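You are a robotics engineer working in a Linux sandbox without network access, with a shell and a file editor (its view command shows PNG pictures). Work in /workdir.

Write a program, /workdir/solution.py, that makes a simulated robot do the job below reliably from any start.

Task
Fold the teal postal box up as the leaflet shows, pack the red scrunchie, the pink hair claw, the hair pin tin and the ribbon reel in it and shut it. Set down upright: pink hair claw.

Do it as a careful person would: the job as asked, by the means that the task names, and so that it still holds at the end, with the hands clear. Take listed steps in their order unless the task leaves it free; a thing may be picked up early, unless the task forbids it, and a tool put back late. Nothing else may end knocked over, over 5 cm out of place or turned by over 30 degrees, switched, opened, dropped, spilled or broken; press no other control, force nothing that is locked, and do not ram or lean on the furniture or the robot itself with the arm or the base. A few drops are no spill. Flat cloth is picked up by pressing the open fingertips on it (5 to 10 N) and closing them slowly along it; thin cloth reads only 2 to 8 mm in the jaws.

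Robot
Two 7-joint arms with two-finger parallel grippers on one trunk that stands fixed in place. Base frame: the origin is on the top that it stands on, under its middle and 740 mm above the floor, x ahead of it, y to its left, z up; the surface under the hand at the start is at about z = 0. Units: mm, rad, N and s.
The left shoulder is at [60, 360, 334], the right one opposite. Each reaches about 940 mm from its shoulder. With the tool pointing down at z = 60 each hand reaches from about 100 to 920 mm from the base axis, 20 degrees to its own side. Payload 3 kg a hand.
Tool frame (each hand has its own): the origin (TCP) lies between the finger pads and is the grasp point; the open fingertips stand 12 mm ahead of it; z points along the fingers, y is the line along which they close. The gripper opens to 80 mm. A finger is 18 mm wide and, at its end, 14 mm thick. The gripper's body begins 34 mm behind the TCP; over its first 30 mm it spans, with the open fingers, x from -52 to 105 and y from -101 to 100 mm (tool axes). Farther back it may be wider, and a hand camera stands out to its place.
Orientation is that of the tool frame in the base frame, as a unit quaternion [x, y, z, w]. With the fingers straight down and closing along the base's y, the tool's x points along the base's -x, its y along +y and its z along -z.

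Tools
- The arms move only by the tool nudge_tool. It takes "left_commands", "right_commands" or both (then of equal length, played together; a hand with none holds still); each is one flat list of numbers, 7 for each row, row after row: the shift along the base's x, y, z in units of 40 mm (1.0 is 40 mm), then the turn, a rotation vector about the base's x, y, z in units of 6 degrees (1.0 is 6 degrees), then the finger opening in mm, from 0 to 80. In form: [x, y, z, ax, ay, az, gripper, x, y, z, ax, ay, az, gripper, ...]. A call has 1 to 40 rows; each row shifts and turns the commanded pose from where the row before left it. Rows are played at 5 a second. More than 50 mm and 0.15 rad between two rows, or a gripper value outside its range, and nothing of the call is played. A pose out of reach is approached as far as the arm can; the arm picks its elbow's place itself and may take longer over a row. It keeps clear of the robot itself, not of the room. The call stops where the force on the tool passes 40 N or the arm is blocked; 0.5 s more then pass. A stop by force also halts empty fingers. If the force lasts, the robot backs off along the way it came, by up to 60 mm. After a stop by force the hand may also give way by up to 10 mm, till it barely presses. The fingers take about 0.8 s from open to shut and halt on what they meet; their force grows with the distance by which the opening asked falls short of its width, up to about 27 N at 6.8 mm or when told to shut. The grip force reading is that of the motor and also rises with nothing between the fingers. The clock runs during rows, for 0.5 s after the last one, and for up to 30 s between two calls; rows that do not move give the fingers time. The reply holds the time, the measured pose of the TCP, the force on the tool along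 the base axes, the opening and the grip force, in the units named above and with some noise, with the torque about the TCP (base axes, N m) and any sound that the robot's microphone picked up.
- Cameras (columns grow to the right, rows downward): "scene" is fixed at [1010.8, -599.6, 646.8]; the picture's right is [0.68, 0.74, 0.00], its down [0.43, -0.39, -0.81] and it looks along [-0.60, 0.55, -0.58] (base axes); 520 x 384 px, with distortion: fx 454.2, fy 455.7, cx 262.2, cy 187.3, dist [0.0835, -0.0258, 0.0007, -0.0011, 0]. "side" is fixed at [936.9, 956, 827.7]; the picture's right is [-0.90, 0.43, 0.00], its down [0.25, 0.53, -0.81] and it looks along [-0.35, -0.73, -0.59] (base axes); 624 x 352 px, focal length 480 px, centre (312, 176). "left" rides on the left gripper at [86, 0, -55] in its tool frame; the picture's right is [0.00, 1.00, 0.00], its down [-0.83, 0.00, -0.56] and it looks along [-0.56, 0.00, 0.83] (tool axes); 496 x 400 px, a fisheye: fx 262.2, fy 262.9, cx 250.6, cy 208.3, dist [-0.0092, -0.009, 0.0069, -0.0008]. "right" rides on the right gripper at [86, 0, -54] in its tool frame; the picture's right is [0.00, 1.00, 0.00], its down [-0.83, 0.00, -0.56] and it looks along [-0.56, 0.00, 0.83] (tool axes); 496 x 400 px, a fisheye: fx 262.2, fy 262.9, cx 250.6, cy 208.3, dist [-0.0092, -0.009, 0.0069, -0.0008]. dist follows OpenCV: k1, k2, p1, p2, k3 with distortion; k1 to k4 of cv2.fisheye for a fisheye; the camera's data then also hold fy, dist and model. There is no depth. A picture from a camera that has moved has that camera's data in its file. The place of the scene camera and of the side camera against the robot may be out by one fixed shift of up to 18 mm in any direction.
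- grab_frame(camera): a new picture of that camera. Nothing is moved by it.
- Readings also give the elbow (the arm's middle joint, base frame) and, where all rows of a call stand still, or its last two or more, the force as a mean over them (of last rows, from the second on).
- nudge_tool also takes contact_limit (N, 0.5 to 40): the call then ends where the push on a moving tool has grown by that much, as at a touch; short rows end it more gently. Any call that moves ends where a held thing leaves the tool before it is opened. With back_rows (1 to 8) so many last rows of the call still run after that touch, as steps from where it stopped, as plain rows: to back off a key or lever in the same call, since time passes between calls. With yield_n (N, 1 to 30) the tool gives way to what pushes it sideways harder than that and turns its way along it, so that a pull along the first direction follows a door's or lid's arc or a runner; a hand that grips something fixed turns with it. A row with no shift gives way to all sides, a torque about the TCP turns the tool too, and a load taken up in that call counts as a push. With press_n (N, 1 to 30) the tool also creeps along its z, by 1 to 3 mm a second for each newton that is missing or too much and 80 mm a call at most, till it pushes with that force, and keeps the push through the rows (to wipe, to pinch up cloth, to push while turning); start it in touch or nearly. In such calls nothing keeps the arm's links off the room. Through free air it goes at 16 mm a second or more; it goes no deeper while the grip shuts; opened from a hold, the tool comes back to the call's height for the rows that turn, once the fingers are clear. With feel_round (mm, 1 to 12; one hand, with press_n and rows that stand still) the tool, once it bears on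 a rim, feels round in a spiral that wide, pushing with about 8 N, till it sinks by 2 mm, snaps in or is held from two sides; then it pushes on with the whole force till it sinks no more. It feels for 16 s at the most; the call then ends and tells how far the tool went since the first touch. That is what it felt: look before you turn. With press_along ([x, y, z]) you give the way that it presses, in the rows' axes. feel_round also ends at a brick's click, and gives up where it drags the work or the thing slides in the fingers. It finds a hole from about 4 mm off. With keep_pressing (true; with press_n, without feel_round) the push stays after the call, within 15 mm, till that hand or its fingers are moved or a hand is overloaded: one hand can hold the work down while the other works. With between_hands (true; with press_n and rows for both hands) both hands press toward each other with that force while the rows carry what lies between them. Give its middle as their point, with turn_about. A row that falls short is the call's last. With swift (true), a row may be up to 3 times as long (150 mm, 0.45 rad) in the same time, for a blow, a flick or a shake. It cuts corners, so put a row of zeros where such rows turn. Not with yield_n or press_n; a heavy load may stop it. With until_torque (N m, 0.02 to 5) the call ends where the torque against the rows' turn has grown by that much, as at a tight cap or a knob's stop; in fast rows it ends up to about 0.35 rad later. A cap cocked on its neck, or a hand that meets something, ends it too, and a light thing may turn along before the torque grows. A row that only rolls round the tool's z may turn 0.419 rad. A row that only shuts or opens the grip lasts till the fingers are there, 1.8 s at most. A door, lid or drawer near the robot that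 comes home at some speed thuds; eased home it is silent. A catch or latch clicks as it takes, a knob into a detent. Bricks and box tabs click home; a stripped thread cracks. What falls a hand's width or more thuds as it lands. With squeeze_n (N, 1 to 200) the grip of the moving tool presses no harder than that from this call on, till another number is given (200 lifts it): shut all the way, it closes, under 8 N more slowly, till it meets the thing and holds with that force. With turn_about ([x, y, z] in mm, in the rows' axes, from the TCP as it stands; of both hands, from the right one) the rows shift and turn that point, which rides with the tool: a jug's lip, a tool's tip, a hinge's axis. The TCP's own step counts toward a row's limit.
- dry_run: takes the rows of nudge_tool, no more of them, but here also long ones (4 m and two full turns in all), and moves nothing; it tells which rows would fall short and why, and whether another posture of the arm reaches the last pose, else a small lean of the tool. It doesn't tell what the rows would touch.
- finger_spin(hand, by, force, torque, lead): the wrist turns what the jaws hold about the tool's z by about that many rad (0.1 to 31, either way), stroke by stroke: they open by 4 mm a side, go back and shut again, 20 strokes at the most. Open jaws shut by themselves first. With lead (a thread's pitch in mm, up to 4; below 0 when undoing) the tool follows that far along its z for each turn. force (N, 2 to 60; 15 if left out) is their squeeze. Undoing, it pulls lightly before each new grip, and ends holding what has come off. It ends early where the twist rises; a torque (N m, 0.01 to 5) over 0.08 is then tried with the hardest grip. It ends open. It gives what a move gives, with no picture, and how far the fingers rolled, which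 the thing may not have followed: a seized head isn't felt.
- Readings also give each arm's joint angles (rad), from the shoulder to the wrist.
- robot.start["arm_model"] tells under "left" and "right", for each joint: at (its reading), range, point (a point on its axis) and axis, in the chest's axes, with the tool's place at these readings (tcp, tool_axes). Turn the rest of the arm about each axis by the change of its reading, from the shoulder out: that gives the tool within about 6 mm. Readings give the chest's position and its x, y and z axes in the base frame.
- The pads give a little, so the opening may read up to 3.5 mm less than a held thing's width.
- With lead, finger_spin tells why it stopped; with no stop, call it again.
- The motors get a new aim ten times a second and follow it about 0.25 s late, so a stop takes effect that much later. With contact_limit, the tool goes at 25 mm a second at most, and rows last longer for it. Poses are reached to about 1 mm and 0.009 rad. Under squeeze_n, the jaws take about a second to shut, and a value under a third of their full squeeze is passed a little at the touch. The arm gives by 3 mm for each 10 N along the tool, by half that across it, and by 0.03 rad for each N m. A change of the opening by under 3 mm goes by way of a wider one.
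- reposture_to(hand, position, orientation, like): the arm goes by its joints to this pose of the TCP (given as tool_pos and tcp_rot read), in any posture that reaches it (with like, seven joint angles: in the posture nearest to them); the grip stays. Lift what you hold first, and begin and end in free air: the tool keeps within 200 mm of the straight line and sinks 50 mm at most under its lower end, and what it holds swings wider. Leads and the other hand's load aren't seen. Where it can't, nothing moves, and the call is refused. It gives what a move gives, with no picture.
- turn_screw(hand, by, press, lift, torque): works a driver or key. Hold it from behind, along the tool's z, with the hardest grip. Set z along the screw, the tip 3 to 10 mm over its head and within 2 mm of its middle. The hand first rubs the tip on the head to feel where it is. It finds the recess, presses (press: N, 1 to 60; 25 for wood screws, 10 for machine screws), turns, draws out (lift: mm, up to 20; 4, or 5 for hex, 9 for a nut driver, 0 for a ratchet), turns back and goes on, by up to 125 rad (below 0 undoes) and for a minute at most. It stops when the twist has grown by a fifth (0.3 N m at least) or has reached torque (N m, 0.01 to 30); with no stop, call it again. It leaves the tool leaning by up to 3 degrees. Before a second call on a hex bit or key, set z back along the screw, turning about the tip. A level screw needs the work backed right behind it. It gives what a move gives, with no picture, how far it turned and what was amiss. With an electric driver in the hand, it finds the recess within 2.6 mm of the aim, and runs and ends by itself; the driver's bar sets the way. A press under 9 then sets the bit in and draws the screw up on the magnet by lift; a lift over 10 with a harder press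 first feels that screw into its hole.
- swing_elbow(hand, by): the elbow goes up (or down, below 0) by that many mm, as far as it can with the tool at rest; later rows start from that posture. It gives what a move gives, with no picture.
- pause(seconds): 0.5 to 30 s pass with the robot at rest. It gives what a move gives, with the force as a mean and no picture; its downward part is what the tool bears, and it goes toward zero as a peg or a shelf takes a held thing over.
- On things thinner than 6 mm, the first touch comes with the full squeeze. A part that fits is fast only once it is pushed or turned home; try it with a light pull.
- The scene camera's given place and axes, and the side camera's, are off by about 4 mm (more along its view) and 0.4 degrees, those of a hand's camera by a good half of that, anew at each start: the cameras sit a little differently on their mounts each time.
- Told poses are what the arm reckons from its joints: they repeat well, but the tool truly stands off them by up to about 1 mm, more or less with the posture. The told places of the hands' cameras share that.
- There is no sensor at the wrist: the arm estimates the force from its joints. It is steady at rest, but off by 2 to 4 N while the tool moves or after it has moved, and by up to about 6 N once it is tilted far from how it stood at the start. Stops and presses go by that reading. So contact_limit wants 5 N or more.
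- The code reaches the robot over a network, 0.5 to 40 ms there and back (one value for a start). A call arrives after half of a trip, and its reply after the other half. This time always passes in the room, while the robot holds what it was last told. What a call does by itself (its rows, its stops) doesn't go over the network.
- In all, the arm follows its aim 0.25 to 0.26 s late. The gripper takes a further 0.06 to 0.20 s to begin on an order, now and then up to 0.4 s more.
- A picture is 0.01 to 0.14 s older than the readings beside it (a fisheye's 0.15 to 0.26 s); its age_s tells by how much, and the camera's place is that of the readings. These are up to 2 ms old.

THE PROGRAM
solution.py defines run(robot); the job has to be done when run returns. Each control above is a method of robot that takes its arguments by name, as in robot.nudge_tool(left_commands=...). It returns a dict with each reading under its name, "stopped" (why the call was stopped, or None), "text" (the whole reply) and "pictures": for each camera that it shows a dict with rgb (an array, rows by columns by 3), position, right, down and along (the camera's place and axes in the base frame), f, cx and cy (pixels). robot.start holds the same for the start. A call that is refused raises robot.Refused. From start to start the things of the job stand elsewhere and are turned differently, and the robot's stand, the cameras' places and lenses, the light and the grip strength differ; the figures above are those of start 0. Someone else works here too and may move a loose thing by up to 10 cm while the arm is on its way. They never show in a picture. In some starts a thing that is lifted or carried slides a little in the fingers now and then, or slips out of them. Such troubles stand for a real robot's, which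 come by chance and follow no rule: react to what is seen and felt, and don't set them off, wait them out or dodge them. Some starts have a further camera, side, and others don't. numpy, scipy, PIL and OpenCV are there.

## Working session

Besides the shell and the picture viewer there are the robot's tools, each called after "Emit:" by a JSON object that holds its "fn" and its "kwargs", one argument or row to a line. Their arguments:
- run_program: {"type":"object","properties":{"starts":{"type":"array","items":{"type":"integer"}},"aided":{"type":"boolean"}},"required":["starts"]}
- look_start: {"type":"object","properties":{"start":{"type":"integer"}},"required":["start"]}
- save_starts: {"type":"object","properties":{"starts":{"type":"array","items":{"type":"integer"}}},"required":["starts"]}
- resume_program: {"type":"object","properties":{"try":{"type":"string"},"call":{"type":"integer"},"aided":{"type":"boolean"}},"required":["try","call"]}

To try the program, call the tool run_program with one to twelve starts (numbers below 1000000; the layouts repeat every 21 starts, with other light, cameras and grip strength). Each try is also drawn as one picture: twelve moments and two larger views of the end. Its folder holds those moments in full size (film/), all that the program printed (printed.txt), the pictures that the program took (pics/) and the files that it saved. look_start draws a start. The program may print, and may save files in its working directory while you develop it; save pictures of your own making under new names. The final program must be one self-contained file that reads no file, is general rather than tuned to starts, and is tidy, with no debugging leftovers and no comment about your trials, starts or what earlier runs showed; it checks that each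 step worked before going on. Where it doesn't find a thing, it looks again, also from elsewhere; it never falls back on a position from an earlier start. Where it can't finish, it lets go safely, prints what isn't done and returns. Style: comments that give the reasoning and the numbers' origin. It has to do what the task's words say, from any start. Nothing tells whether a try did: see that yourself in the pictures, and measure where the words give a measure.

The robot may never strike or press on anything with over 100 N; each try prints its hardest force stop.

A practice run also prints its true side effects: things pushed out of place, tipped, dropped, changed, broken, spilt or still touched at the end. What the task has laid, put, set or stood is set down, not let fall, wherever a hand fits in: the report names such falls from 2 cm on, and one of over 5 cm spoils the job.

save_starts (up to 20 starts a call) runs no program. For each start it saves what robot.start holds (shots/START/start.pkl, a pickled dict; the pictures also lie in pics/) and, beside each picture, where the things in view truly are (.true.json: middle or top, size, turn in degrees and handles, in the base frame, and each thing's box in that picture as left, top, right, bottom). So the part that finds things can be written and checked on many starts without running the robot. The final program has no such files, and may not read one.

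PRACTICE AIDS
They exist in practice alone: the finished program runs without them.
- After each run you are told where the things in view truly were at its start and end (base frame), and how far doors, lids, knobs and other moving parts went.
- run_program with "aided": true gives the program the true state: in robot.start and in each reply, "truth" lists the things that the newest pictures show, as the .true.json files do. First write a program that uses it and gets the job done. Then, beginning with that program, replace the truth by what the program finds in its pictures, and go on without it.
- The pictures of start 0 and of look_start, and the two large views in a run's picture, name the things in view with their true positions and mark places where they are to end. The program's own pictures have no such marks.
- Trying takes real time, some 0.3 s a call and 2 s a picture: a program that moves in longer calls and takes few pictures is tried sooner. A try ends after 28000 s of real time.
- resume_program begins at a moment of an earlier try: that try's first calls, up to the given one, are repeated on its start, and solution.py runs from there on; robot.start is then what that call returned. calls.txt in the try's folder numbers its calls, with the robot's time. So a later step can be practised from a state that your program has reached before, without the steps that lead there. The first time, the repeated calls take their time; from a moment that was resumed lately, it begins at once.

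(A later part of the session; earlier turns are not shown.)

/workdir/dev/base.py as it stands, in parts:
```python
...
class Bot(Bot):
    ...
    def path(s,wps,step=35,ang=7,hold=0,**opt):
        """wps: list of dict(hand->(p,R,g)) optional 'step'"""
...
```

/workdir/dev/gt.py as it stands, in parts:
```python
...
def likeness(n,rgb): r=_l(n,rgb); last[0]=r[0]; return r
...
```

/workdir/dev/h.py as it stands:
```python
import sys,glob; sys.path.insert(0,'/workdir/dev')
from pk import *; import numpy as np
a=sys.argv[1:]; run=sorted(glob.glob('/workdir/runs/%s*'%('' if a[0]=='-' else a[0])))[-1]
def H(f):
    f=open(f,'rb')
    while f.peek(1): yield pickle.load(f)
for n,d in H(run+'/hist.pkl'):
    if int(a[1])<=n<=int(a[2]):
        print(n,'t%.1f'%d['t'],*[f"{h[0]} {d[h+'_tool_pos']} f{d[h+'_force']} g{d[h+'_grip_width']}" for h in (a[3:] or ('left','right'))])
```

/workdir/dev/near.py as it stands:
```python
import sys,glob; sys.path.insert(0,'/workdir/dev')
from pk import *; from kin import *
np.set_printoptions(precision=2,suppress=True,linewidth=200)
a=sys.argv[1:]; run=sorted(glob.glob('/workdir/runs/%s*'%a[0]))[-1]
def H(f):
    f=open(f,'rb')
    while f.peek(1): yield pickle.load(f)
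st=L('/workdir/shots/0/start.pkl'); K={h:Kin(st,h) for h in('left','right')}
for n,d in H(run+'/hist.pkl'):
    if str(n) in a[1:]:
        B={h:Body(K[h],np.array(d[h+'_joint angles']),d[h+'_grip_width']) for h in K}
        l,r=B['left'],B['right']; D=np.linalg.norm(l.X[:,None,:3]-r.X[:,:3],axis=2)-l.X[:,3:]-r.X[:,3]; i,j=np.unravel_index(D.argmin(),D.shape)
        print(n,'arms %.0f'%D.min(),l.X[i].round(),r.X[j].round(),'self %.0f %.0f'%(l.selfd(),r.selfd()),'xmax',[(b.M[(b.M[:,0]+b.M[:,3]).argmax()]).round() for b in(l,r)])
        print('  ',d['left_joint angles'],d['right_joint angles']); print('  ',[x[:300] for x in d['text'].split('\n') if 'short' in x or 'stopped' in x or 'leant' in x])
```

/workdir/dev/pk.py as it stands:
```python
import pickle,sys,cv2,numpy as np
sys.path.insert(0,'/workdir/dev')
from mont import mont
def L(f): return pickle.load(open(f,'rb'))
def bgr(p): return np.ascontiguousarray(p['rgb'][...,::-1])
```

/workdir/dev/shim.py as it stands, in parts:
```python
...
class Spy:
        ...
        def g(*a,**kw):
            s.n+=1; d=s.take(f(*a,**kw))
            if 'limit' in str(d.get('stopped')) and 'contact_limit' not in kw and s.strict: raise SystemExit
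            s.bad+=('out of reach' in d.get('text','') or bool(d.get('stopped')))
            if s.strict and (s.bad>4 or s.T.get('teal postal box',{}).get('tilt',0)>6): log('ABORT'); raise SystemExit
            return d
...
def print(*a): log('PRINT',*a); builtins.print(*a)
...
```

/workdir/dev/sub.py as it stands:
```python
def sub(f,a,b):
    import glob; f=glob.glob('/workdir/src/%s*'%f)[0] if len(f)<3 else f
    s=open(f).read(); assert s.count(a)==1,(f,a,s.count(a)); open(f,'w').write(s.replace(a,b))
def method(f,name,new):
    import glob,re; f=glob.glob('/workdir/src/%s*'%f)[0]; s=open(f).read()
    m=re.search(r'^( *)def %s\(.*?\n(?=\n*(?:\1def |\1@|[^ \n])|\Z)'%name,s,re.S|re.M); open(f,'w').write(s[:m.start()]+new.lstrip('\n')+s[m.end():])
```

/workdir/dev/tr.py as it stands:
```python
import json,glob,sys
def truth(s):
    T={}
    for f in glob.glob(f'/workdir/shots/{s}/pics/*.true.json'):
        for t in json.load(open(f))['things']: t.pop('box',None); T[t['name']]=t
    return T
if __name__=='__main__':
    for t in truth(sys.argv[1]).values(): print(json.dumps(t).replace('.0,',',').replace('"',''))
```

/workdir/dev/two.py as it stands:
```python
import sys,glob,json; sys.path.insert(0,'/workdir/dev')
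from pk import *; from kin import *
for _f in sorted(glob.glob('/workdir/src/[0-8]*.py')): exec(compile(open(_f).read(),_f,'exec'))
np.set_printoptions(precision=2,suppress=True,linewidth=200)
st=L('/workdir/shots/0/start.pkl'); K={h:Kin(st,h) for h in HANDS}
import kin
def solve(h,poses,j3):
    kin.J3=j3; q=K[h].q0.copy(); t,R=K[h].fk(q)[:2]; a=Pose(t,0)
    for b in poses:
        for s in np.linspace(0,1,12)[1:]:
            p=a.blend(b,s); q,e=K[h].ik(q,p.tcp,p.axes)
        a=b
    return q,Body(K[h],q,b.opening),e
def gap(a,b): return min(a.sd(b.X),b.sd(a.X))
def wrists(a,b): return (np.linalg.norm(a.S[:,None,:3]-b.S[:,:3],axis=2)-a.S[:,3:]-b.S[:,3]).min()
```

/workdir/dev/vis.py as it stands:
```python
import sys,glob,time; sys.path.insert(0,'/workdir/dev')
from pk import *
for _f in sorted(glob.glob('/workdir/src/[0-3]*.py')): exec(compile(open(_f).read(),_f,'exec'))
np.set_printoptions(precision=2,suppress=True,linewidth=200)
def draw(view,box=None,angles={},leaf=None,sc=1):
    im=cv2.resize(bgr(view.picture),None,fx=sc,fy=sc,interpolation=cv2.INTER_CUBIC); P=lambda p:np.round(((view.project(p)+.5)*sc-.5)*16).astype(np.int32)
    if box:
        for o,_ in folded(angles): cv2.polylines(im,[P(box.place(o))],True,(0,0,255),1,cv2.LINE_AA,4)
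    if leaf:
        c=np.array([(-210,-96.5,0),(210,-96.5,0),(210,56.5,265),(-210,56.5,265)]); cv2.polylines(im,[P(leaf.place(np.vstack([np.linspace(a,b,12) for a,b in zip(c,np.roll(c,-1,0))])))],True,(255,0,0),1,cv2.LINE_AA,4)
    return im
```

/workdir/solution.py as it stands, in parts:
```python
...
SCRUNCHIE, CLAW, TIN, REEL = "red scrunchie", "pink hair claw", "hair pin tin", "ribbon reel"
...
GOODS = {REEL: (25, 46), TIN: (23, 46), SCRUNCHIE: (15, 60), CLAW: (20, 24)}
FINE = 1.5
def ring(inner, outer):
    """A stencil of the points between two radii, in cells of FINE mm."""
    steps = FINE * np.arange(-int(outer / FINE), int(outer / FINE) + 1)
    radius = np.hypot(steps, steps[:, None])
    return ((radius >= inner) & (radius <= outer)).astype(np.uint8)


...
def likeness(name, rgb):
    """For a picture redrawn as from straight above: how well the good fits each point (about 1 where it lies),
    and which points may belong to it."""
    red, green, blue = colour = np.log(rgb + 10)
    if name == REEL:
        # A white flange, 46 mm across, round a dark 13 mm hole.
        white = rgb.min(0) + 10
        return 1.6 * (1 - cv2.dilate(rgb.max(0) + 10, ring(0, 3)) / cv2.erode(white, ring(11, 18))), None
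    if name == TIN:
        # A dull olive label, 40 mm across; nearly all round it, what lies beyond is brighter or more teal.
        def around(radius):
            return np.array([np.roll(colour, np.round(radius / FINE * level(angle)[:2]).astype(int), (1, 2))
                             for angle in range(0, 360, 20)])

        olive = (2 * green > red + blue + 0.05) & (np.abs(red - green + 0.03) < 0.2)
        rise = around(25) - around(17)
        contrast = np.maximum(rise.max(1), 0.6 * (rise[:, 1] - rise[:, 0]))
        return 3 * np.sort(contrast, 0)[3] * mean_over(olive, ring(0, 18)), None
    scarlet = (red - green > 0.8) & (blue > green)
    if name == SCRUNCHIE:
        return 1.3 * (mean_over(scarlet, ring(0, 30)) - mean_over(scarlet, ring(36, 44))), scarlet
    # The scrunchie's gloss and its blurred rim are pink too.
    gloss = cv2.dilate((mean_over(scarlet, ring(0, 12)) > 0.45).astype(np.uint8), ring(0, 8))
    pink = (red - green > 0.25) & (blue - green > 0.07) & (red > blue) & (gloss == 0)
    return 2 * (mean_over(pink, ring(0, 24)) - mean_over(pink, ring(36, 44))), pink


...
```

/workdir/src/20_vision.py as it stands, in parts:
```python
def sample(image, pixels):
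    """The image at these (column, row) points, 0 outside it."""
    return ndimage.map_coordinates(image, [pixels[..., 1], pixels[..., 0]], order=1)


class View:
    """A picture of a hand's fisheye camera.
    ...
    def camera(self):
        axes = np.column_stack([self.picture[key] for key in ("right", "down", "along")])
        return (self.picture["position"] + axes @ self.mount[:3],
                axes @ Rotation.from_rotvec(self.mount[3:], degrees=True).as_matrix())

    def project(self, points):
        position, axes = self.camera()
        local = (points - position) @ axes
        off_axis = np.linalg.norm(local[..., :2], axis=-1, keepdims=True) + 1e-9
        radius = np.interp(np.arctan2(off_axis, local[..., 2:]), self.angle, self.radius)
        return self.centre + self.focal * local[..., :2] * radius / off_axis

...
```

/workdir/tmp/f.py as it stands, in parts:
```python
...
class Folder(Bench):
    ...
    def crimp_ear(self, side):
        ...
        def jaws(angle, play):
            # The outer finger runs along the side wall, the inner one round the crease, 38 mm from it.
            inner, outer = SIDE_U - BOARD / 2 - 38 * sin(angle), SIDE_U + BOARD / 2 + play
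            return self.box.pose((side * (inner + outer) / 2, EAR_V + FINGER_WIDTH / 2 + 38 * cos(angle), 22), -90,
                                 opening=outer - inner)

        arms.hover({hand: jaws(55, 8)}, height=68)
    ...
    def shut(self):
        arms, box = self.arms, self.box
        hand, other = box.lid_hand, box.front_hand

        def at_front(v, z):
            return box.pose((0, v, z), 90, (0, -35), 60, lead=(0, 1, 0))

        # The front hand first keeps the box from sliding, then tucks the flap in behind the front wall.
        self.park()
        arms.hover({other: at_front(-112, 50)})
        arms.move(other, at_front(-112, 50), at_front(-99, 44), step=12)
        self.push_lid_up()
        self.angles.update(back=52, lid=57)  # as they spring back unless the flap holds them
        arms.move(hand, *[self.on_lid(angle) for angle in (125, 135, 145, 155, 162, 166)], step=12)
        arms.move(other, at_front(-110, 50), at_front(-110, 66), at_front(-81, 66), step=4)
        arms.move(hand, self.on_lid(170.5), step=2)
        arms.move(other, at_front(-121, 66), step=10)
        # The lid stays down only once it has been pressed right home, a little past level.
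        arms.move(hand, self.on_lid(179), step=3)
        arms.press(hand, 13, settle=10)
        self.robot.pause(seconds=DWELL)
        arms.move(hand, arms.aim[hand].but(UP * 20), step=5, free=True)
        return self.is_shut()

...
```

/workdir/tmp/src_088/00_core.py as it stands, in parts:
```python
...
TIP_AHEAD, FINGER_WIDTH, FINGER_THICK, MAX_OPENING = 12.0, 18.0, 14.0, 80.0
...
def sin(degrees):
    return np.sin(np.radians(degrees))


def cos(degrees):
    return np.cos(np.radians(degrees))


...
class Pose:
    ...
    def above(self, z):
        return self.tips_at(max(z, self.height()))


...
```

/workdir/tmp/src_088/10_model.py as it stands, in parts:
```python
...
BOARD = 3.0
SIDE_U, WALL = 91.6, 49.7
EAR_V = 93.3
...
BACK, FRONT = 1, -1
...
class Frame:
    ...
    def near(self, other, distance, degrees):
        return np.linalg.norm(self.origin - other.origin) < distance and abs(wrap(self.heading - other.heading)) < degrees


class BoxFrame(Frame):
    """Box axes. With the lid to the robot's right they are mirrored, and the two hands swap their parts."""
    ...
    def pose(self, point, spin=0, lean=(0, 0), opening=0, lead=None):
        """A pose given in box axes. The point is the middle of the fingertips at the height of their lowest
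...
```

```bash
cd /workdir && grep "^#254" runs/088_start40/log.txt; python3 dev/near.py 088_start40 258 259; cat > tmp/e.py <<'E'
import sys; sys.path.insert(0,'dev')
from two import *
for b in ((605,-173,46),(460,15,-42),(529,-27,-4),(552,6,7),(483,30,182),(470,0,0)):
    box=BoxFrame(b[:2],b[2]); o=''
    for ll,aside in ((0,None),(12,None),(18,None),(12,0),(12,25)):
        if aside is None: aside=25 if box.skew==BACK else 0
        f=box.pose((-30 - aside, -93.1, 28), 0 if box.skew == BACK else 180, (-aside, 0), 5)
        o+=' |'
        for j3 in(0,.5):
          qf,bf,e=solve(box.front_hand,[f.above(200),f],j3); g=[]
          for side in(-1,1):
            angle,play=162,0
            inner, outer = SIDE_U - BOARD / 2 - 38 * sin(angle), SIDE_U + BOARD / 2 + play
            k=box.pose((side * (inner + outer) / 2, EAR_V + FINGER_WIDTH / 2 + 38 * cos(angle), 22), -90,(0,ll),opening=outer - inner)
            qk,bk,_=solve(box.lid_hand,[box.pose((0,300,250),-90),k],0.2); g.append(gap(bk,bf))
          o+=' %3d/%3d'%tuple(g)
    print('%-16s'%str(b),o)
E
python3 tmp/e.py
```

```text
#254 t562 look:fold_flap 0.91 box 605 -173 45.5 err 0.7 -0.1 -0.1 flap 78/79 
258 arms -2 [ 485. -165.  242.   54.] [ 482. -274.  226.   58.] self 431 298 xmax [array([ 567., -164.,  159.,   18.]), array([ 705., -350.,   81.,    0.])]
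   [1.26, 0.869, -0.417, 1.649, 0.483, 0.728, -0.169] [-0.508, 0.679, 0.553, 2.286, -0.103, -0.024, -0.798]
   ['left hand out of reach, approached as far as the arm can: row 10 (row 10: the arm would meet the other arm; short by 6.0 mm and 0.0 rad)']
259 arms -2 [ 485. -165.  242.   54.] [ 482. -274.  226.   58.] self 431 298 xmax [array([ 567., -164.,  159.,   18.]), array([ 705., -350.,   81.,    0.])]
   [1.26, 0.869, -0.417, 1.649, 0.483, 0.728, -0.169] [-0.508, 0.679, 0.553, 2.286, -0.103, -0.024, -0.798]
   ['left hand out of reach, approached as far as the arm can: row 1 (row 1: the arm would meet the other arm; short by 11.0 mm and 0.0 rad)']
(605, -173, 46)   | -23/ 54 -49/ 54 |  18/ 63  -5/ 63 |  26/ 67  17/ 67 | -11/ 48   2/ 48 |  18/ 63  -5/ 63
(460, 15, -42)    | -17/-16 -17/-16 |  12/ 13  12/ 13 |  27/ 35  27/ 35 |  12/ 13  12/ 13 |  -3/ 63  -3/ 63
(529, -27, -4)    | -17/ 32 -17/ 32 |  12/ 44  12/ 44 |  22/ 52  27/ 52 |  12/ 44  12/ 44 |  19/ 64  19/ 63
(552, 6, 7)       | -17/ 34 -17/ 34 |  12/ 48  12/ 48 |  10/ 53  27/ 53 |  12/ 48  12/ 48 |  19/ 63  19/ 63
(483, 30, 182)    |  16/ 17  16/ 17 |  26/ 32  26/ 32 |  12/ 44  30/ 44 |  26/ 32  26/ 32 |  19/ 63  19/ 63
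(470, 0, 0)       | -17/ 34 -17/ 34 |  11/ 44  11/ 44 |   6/ 50  27/ 50 |  11/ 44  11/ 44 |  18/ 63  18/ 63
```

```bash
cd /workdir && python3 - <<'E'
import sys; sys.path.insert(0,'dev')
from sub import *
sub('50','''            return self.box.pose((side * (inner + outer) / 2, EAR_V + FINGER_WIDTH / 2 + 38 * cos(angle), 22), -90,
                                 opening=outer - inner)
''','''            return self.box.pose((side * (inner + outer) / 2, EAR_V + FINGER_WIDTH / 2 + 38 * cos(angle), 24), -90,
                                 (0, 17), outer - inner)
''')
sub('50','''            return box.pose((0, v, z), 90, (0, -35), 60, lead=(0, 1, 0))
''','''            # The hand leans away from the other one as far as its camera stays clear of the table.
            return box.pose((0, v, z), 90, (0, -np.interp(z, (44, 68), (37, 45))), 60, lead=(0, 1, 0))
''')
sub('50','''at_front(-110, 66), at_front(-81, 66), step=4)''','''at_front(-110, 68), at_front(-81, 68), step=4)''')
sub('50','''at_front(-121, 66)''','''at_front(-121, 68)''')
E
ls runs/088_start6 | grep -v "^s[0-9]"; sed -n '/reel/,$p' runs/088_start6/log.txt | cut -c1-170 | head -70
```

```text
calls.txt
film
film.png
hist.pkl
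log.txt
pics
printed.txt
solution.py
#342 t765 ribbon reel [181.1 134.9] moved 8 err [ 0.1 -0.1] z 15.0 tilt 0 
#346 t766 ribbon reel [180.1 135.8] moved 1 err [-0.9  0.8] z 15.0 tilt 0 
  STOP 351 stopped in row 19 (right hand): the held thing left the tool
PRINT packing the ribbon reel: stopped in row 19 (right hand): the held thing left the tool; the commanded pose is now the measured one
#365 t793 ribbon reel [364.2  36.4] moved 93 err [-0.8 -1.6] z 11.0 tilt 0 
#369 t797 ribbon reel [365.2  33.9] moved 3 err [ 0.2 -4.1] z 11.0 tilt 0 
#379 t814 ribbon reel [444.5  -4.7] moved 3 err [-2.5 -0.7] z 11.0 tilt 0 
#383 t818 hair pin tin [176.1 218.6] moved 12 err [-2.9  1.6] z 14.0 tilt 0 
#387 t820 hair pin tin [176.1 218.6] moved 0 err [-2.9  1.6] z 14.0 tilt 0 
  STOP 392 stopped in row 24 (right hand): the force on the tool passed its limit at 43 N 
PRINT packing the hair pin tin: stopped in row 24 (right hand): the force on the tool passed its limit at 43 N (the readings are from after the stop); the commanded pose 
#397 t836 hair pin tin [529.2  -3.1] moved 4 err [ 1.2 -0.1] z 13.0 tilt 0 
#401 t839 hair pin tin [529.1  -2.9] moved 0 err [1.1 0.1] z 13.0 tilt 0 
  STOP 404 stopped in row 3 (right hand): the force on the tool passed its limit at 60 N 
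PRINT packing the hair pin tin: stopped in row 3 (right hand): the force on the tool passed its limit at 60 N (the readings are from after the stop); the commanded pose i
#409 t846 hair pin tin [520.6   0.2] moved 9 err [-0.4  0.2] z 13.0 tilt 0 
#413 t849 hair pin tin [521.4  -0.4] moved 1 err [ 0.4 -0.4] z 13.0 tilt 0 
  STOP 416 stopped in row 3 (right hand): the force on the tool passed its limit at 55 N 
PRINT packing the hair pin tin: stopped in row 3 (right hand): the force on the tool passed its limit at 55 N (the readings are from after the stop); the commanded pose i
#421 t857 hair pin tin [513.6   5.9] moved 10 err [-0.4  0.9] z 13.0 tilt 0 
#425 t860 hair pin tin [514.3   4.7] moved 1 err [ 0.3 -0.3] z 13.0 tilt 0 
  STOP 428 stopped in row 3 (right hand): the force on the tool passed its limit at 48 N 
PRINT packing the hair pin tin: stopped in row 3 (right hand): the force on the tool passed its limit at 48 N (the readings are from after the stop); the commanded pose i
#433 t867 hair pin tin [507.5  10.2] moved 9 err [-0.5  0.2] z 13.0 tilt 0 
#437 t870 hair pin tin [508.9  10. ] moved 1 err [ 0.9 -0. ] z 13.0 tilt 0 
  STOP 439 stopped in row 3 (right hand): the force on the tool passed its limit at 40 N 
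PRINT packing the hair pin tin: stopped in row 3 (right hand): the force on the tool passed its limit at 40 N (the readings are from after the stop); the commanded pose i
#444 t877 hair pin tin [506.1  12.4] moved 4 err [0.1 1.4] z 13.0 tilt 0 
#448 t880 hair pin tin [507.7  11.5] moved 2 err [1.7 0.5] z 13.0 tilt 0 
  STOP 450 stopped in row 3 (right hand): the force on the tool passed its limit at 40 N 
PRINT packing the hair pin tin: stopped in row 3 (right hand): the force on the tool passed its limit at 40 N (the readings are from after the stop); the commanded pose i
#455 t886 hair pin tin [505.2  12.9] moved 3 err [0.2 0.9] z 13.0 tilt 0 
#459 t889 hair pin tin [506.9  11.7] moved 2 err [ 1.9 -0.3] z 13.0 tilt 0 
  STOP 462 stopped in row 4 (right hand): the force on the tool passed its limit at 51 N 
PRINT packing the hair pin tin: stopped in row 4 (right hand): the force on the tool passed its limit at 51 N (the readings are from after the stop); the commanded pose i
#467 t897 hair pin tin [502.9  15.5] moved 6 err [0.9 0.5] z 13.0 tilt 0 
#471 t900 hair pin tin [504.2  14.6] moved 2 err [ 2.2 -0.4] z 13.0 tilt 0 
  STOP 474 stopped in row 3 (right hand): the force on the tool passed its limit at 48 N 
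PRINT packing the hair pin tin: stopped in row 3 (right hand): the force on the tool passed its limit at 48 N (the readings are from after the stop); the commanded pose i
PRINT FAILED the hair pin tin could not be packed
#477 t905 end real 1084 box 509 -64 -35.8 LS90 RS90 LFE90 RFE90 LBE93 RBE94 FW90 WT95 IW85 BW35 LID9 LW93 RW95 FL79 |F -383 -395 388.2 f 0 -0 1 g80 |K -49 -65 100.3 f 1 -
```

```bash
cd /workdir && python3 - <<'E'
import sys; sys.path.insert(0,'dev')
from tr import truth
for n,t in truth(0).items():
    if 'pivot' not in t: print(t)
E
python3 dev/h.py 088_start13 340 410 right | awk '{print $1,$NF}' | tr '\n' ' '; cat dev/show.py; ls runs/088_start13/pics | tail -22 | tr '\n' ' '
```

```text
{'name': 'teal postal box', 'centre': [460.0, 44.0, 2.0], 'size': [183.0, 193.0, 3.0], 'yaw': -23.0, 'tilt': 0, 'foot_top_z': [0.0, 3.0]}
{'name': 'red scrunchie', 'centre': [477.0, -258.0, 14.0], 'corners': [[451.0, -245.0, 13.0], [460.0, -280.0, 13.0], [502.0, -271.0, 14.0], [490.0, -233.0, 13.0]], 'top_z': 26.0, 'own_corners': [[499.0, -275.0, 14.0], [497.0, -239.0, 13.0], [453.0, -241.0, 13.0], [454.0, -274.0, 14.0]], 'lies_open': 0.71}
{'name': 'teal postal box inside', 'top': [461.0, 46.0, 3.0], 'size': [156.0, 156.0], 'yaw': -23.0}
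{'name': 'pink hair claw', 'centre': [476.0, -340.0, 19.0], 'size': [45.0, 24.0, 29.0], 'yaw': 90.0, 'tilt': 0, 'foot_top_z': [4.0, 33.0]}
{'name': 'hair pin tin', 'centre': [386.0, -340.0, 14.0], 'size': [46.0, 46.0, 20.0], 'yaw': 90.0, 'tilt': 0, 'foot_top_z': [4.0, 24.0]}
{'name': 'ribbon reel', 'centre': [387.0, -258.0, 15.0], 'size': [46.0, 46.0, 22.0], 'yaw': 90.0, 'tilt': 0, 'foot_top_z': [4.0, 26.0]}
{'name': 'order tray', 'centre': [431.0, -299.0, 6.0], 'size': [170.0, 190.0, 12.0], 'yaw': 90.0, 'tilt': 0, 'foot_top_z': [0.0, 12.0]}
340 g79.8 344 g79.8 347 g63.9 348 g63.9 349 g45.3 350 g45.3 351 g45.3 352 g55.2 354 g80.1 356 g80.1 358 g80.1 362 g80.1 365 g63.9 366 g63.9 367 g44.4 368 g44.4 369 g44.4 370 g55.2 372 g80.1 374 g80.1 376 g80.1 380 g80.1 383 g72.0 384 g72.0 385 g1.8 386 g1.8 387 g1.8 388 g69.0 390 g80.1 392 g80.1 394 g80.1 398 g80.1 401 g42.0 402 g42.0 403 g23.1 404 g23.1 405 g23.1 406 g33.3 408 g79.8 410 g79.8 import sys,glob; sys.path.insert(0,'/workdir/dev')
from pk import *; import cv2,numpy as np
# show.py [run] scale cols pattern... (pkl snaps or film frames)
a=sys.argv[1:]; run=sorted(glob.glob('/workdir/runs/%s*'%('' if a[0]=='-' else a[0])))[-1]; sc=float(a[1]); cols=int(a[2]); ims=[]
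for p in a[3:]:
    crop=None
    if ':' in p: p,c=p.split(':'); crop=[int(x) for x in c.split(',')]
    for f in sorted(glob.glob(f'{run}/{p}')):
        im=np.ascontiguousarray(L(f)[0]['rgb'][:,:,::-1]) if f.endswith('pkl') else cv2.imread(f)
        if crop: im=im[crop[1]:crop[3],crop[0]:crop[2]]
        im=cv2.resize(im,None,fx=sc,fy=sc,interpolation=cv2.INTER_CUBIC if sc>1 else cv2.INTER_AREA); cv2.putText(im,f.split('/')[-1][:-4],(3,12),0,0.45,(0,255,255),1); ims.append(im)
h=max(i.shape[0] for i in ims); w=max(i.shape[1] for i in ims); out=np.zeros((h*-(-len(ims)//cols),w*min(cols,len(ims)),3),np.uint8)
for k,i in enumerate(ims): out[k//cols*h:k//cols*h+i.shape[0],k%cols*w:k%cols*w+i.shape[1]]=i
cv2.imwrite('/workdir/tmp/a.png',out); print(out.shape)
421_right.json 421_right.png 425_right.json 425_right.png 429_right.json 429_right.png 439_right.json 439_right.png 443_right.json 443_right.png 448_right.json 448_right.png 458_right.json 458_right.png 460_right.json 460_right.png 476_left.json 476_left.png 478_left.json 478_left.png 479_scene.json 479_scene.png 
```

```bash
cd /workdir && python3 dev/show.py 088_start13 2 3 's341_*:100,60,400,300' 's399_*:100,60,400,300' 's409_*:100,60,400,300'
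```

```text
(480, 1800, 3)
```

View /workdir/tmp/a.png

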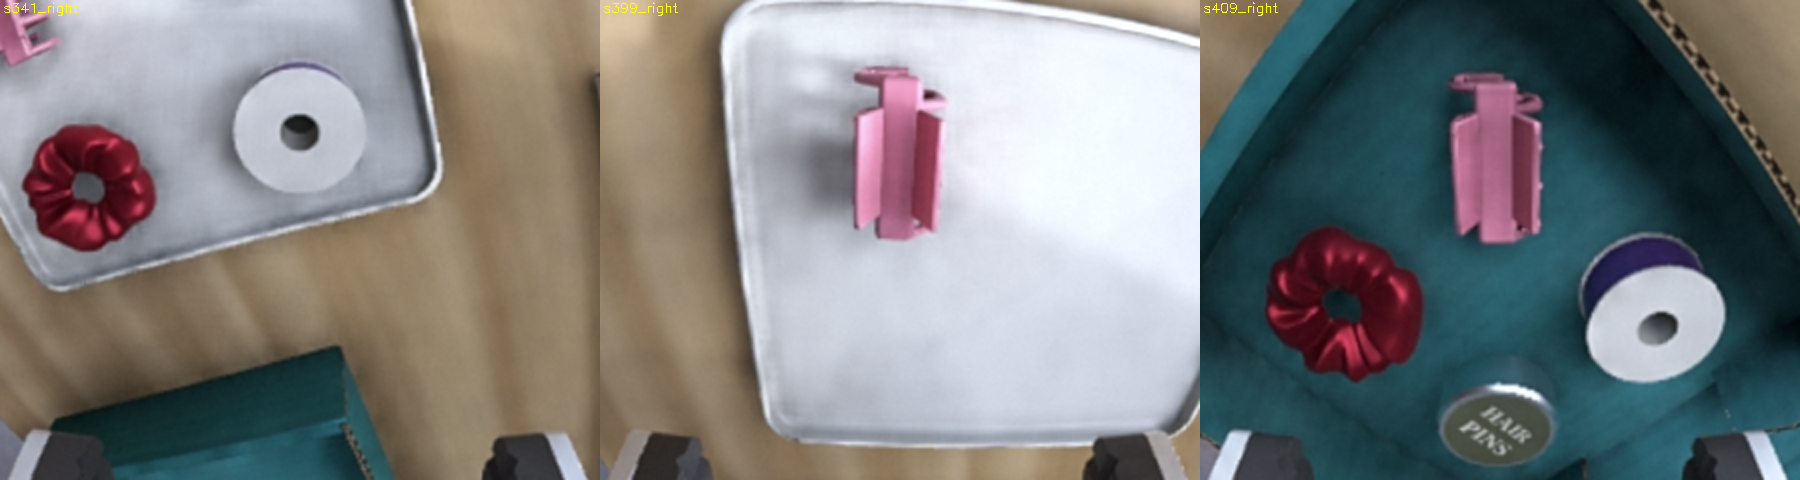

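```bash
cd /workdir && ls runs/088_start6/s3[56]*; python3 dev/show.py 088_start6 1.2 3 's35*' 's36[0-5]*'
```

```text
runs/088_start6/s356_right.pkl
runs/088_start6/s359_right.pkl
runs/088_start6/s362_right.pkl
runs/088_start6/s365_right.pkl
runs/088_start6/s369_right.pkl
(960, 1785, 3)
```

View /workdir/tmp/a.png

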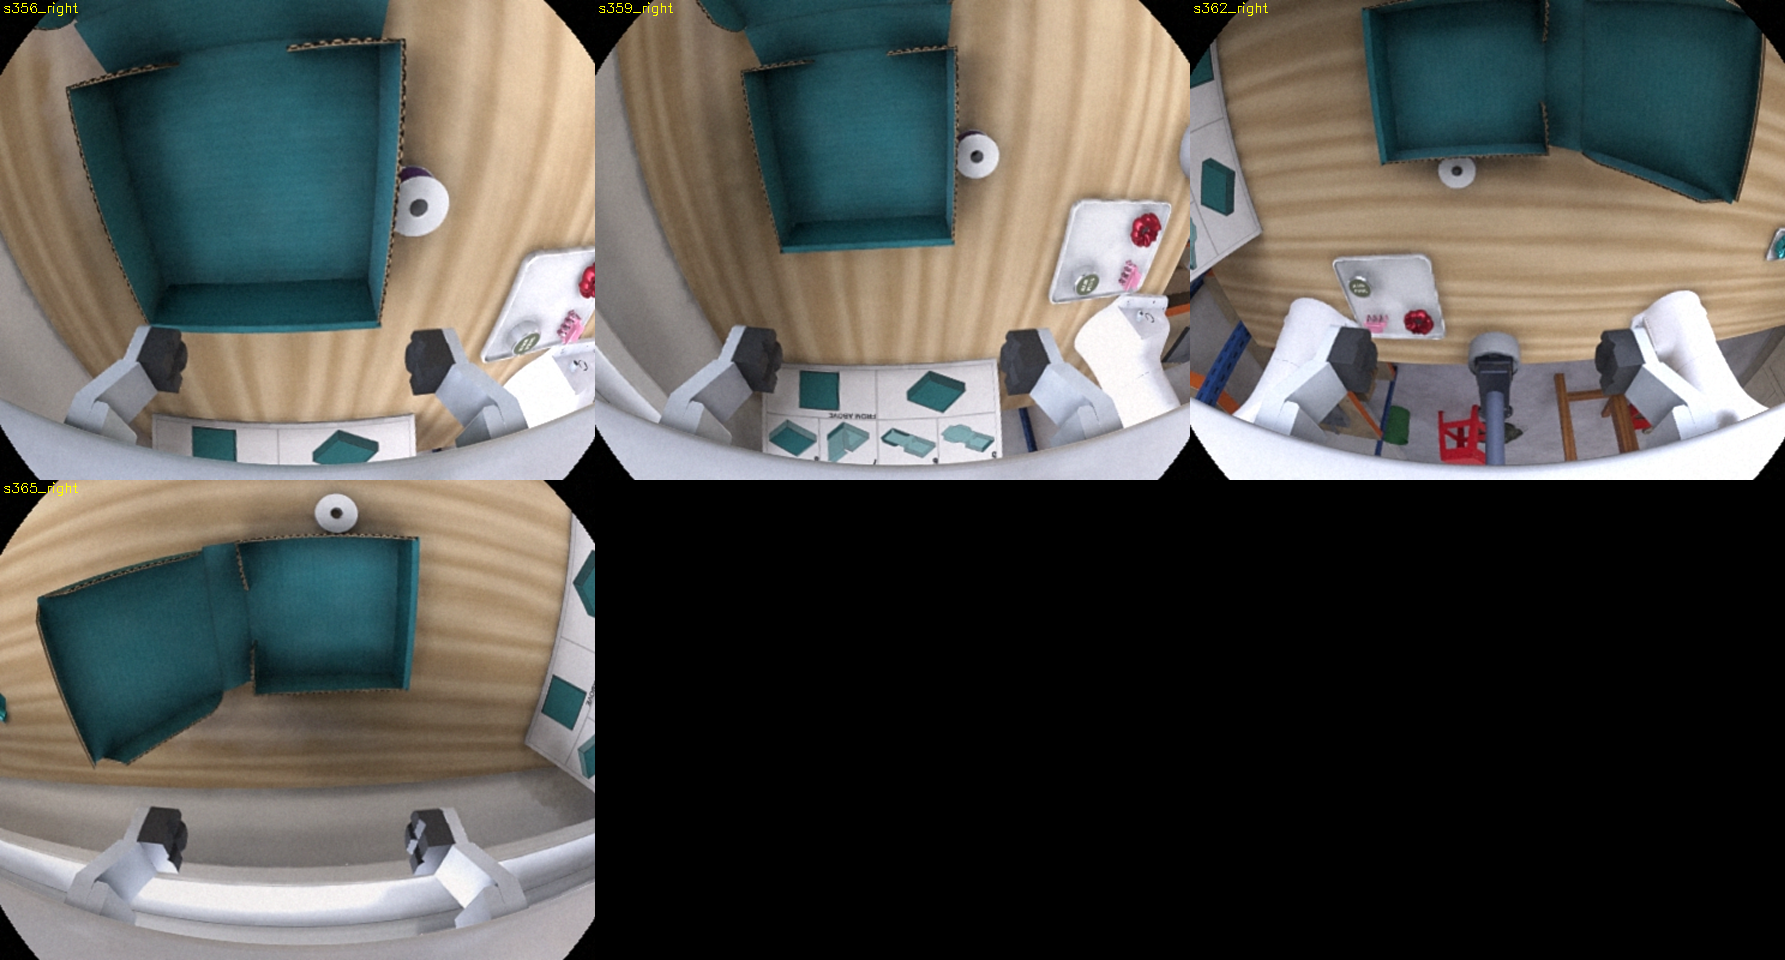

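```bash
cd /workdir && cat dev/gt.py; cat > tmp/e.py <<'E'
import sys; sys.path.insert(0,'dev')
from vis import *
import vis
def variants(rgb):
    white=rgb.min(0)+10; hole=cv2.dilate(rgb.max(0)+10,ring(0,3))
    a=1.6*(1-hole/cv2.erode(white,ring(11,18)))
    fl=cv2.erode(white,ring(12,16)); top=cv2.dilate(rgb.max(0)+10,ring(12,16))
    b=1.6*(1-hole/fl)
    c=2.5*(1-hole/fl)*(top<1.35*fl)
    return a,b,c
R=[]
for f in sorted(glob.glob('runs/08[78]_*/s[3-4]*t.pkl')):
    p,T,m,b,A=L(f)
    if 'back' not in A or A['back']>60 or REEL not in T: continue
    v=View(p,m); c=np.array(T[REEL]['centre']); near=v.camera()[0]; steps=np.arange(-300,300,FINE)
    ground=np.stack(np.meshgrid(near[0]+steps,near[1]+steps,[25]),-1)[:,:,0]; px=v.project(ground)
    rgb=np.array([sample(v.rgb[...,i],px) for i in range(3)]); d=np.linalg.norm((ground-c)[...,:2],axis=-1)
    if d.min()>5: continue
    S=variants(rgb); r=[s[d<15].max() for s in S]+[s[(d>30)&(np.hypot(steps,steps[:,None])<280)].max() for s in S]; R.append(r)
    if 'start6/s35' in f or 'start6/s36' in f or r[5]>.4: print(f,np.array(r))
R=np.array(R); print(len(R)); print((R>0.5).mean(0)); print(np.percentile(R,[10,25,50,90,100],axis=0))
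E
python3 tmp/e.py
```

```text
exec(open('/workdir/dev/vis.py').read())
_l=likeness; last=[0]
def likeness(n,rgb): r=_l(n,rgb); last[0]=r[0]; return r
S={}
for r in sorted(sum((glob.glob('/workdir/runs/%s*'%a) for a in sys.argv[1:]),[])):
    F=sorted(glob.glob(r+'/s[0-9]*[tf]t.pkl')+glob.glob(r+'/s[0-9]*ht.pkl'))
    for i,f in enumerate(F):
        X=L(f); p,T,m=X[:3]; late=len(X)>4 and 'back' in X[4]
        if not late and (len(F)>20 and i>3): continue
        if not late: T=L(F[min(len(F)-1,12)])[1]
        v=View(p,m)
        for n in GOODS:
            if n not in T: continue
            c=np.array(T[n]['centre']); px=v.project(c); ins=(px>35).all() and px[0]<460 and px[1]<270
            W=200; g=find_good(v,n,c,W); st=np.arange(-W-45,W+45,FINE); R=np.hypot(st,st[:,None]); sc=last[0]
            e=(g.origin-c)[:2] if g else [99,99]; inbox=late and np.hypot(*(c-X[3][0])[:2])<90
            S.setdefault((n,'box' if inbox else 'far' if i<4 else 'near'),[]).append((ins,sc[R<12].max(),sc[R>45].max(),np.hypot(*e),wrap(g.heading-T[n].get('yaw',0),180) if g and n==CLAW else 0,f[14:]))
for k,v in sorted(S.items()):
    A=np.array([x[:5] for x in v],float); I=A[A[:,0]>0]
    print(k,len(I),'true',np.sort(I[:,1])[[0,1,2,len(I)//2]],'false',np.sort(A[:,2])[-3:],'err',np.sort(I[:,3])[[len(I)//2,-2,-1]],np.sort(abs(I[:,4]))[[len(I)//2,-2,-1]] if k[0]==CLAW else '',min([x for x in v if x[0]],key=lambda x:x[1])[5][:-9],max(v,key=lambda x:x[2])[5][:-9])
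runs/088_start6/s356_right.pkl [-0.09  0.41 -0.    0.    0.   -0.  ]
runs/088_start6/s359_right.pkl [ 0.49  0.55 -0.    0.    0.   -0.  ]
runs/088_start6/s362_right.pkl [ 0.19  0.53 -0.    0.    0.   -0.  ]
runs/088_start6/s365_right.pkl [ 0.88  0.94 -0.    0.    0.   -0.  ]
runs/088_start6/s369_right.pkl [ 0.62  0.68 -0.    0.    0.   -0.  ]
113
[0.53 0.58 0.5  0.   0.   0.  ]
[[-0.41 -0.37  0.    0.    0.    0.  ]
 [ 0.    0.    0.    0.    0.    0.  ]
 [ 0.65  0.71  0.64  0.    0.    0.  ]
 [ 1.27  1.28  1.99  0.    0.   -0.  ]
 [ 1.39  1.39  2.18  0.    0.06  0.  ]]
```

```bash
cd /workdir && python3 - <<'E'
import sys; sys.path.insert(0,'dev')
from sub import *
sub('30','''        # A white flange, 46 mm across, round a dark 13 mm hole.
        white = rgb.min(0) + 10
        return 1.6 * (1 - cv2.dilate(rgb.max(0) + 10, ring(0, 3)) / cv2.erode(white, ring(11, 18))), None
''','''        # A white flange, 46 mm across, round a 13 mm hole that is darker by a third or more.
        white = rgb.min(0) + 10
        return 3 * (1 - cv2.dilate(rgb.max(0) + 10, ring(0, 3)) / cv2.erode(white, ring(12, 16))), None
''')
E
python3 dev/gt.py 087 088_start1 088_start29 088_start6
```

```text
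('hair pin tin', 'box') 64 true [0.   0.01 0.02 0.91] false [0.37 0.39 0.44] err [  1.6  140.01 140.01]  088_start10/s485_ 087_start11/s389_
('hair pin tin', 'far') 23 true [0.71 0.76 0.81 1.  ] false [0.26 0.28 0.29] err [ 4.3  11.51 13.21]  088_start13/s002 088_start14/s005
('hair pin tin', 'near') 38 true [0.58 0.61 0.69 1.57] false [0.28 0.32 0.41] err [2.84 5.23 5.85]  088_start13/s337_ 088_start29/s282_
('pink hair claw', 'box') 31 true [0.   0.   0.   0.86] false [0.07 0.07 0.08] err [  2.65 140.01 140.01] [0.43 3.15 3.76] 087_start11/s437 087_start19/s481
('pink hair claw', 'far') 21 true [0.77 0.79 0.83 0.92] false [0.03 0.07 0.12] err [4.29 8.86 9.59] [ 5.06 14.72 15.42] 088_start10/s002 087_start19/s002
('pink hair claw', 'near') 59 true [0.92 0.93 0.96 1.15] false [0.42 0.63 0.93] err [2.43 6.54 7.33] [ 8.94 46.04 46.14] 088_start29/s270_ 088_start6/s369_
('red scrunchie', 'box') 41 true [0.   0.   0.   0.83] false [0.21 0.23 0.25] err [  2.14 140.01 140.01]  087_start11/s437 088_start14/s404_
('red scrunchie', 'far') 17 true [0.66 0.67 0.67 0.72] false [0.06 0.1  0.1 ] err [ 4.1   9.24 10.53]  088_start10/s002 087_start8/s006_
('red scrunchie', 'near') 57 true [0.74 0.82 0.83 0.97] false [0.17 0.56 0.59] err [ 1.66  5.59 16.45]  088_start29/s277_ 088_start6/s387_
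('ribbon reel', 'box') 60 true [-5.41 -5.22 -4.84  1.95] false [0.06 0.07 0.09] err [  2.5  140.01 140.01]  088_start10/s473 087_start19/s421
('ribbon reel', 'far') 23 true [1.05 1.19 1.25 1.57] false [0.33 0.4  0.98] err [ 4.07 11.8  12.26]  087_start11/s002 088_start14/s003_
('ribbon reel', 'near') 31 true [0.75 0.97 1.04 1.97] false [0.06 0.1  0.14] err [2.18 4.68 5.32]  088_start6/s356_ 088_start29/s270_
```

```bash
cd /workdir && cat > tmp/e.py <<'E'
import sys; sys.path.insert(0,'dev')
from vis import *
o=[]
for f,n in (('088_start6/s369',CLAW),('088_start6/s387',SCRUNCHIE),('088_start14/s003',REEL)):
    p,T,m,b,A=L(glob.glob('runs/'+f+'*')[0]); v=View(p,m); c=np.array(T[n]['centre']); steps=np.arange(-245,245,FINE)
    ground=np.stack(np.meshgrid(c[0]+steps,c[1]+steps,[GOODS[n][0]]),-1)[:,:,0]; px=v.project(ground)
    s=likeness(n,np.array([sample(v.rgb[...,i],px) for i in range(3)]))[0]; R=np.hypot(steps,steps[:,None]); s[(R<45)|(R>200)]=0
    im=bgr(p).copy(); cv2.circle(im,tuple(px.reshape(-1,2)[s.argmax()].astype(int)),14,(0,255,255)); o.append(im); print(s.max(),ground.reshape(-1,3)[s.argmax()],c)
cv2.imwrite('tmp/a.png',np.hstack(o))
E
python3 tmp/e.py
```

```text
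0.93292516 [ 55.5 246.   20. ] [ 89. 215.  19.]
0.5873078 [-107.5  120.5   15. ] [ 91. 133.  14.]
0.9825493 [ 203. -198.   25.] [ 397. -223.   15.]
```

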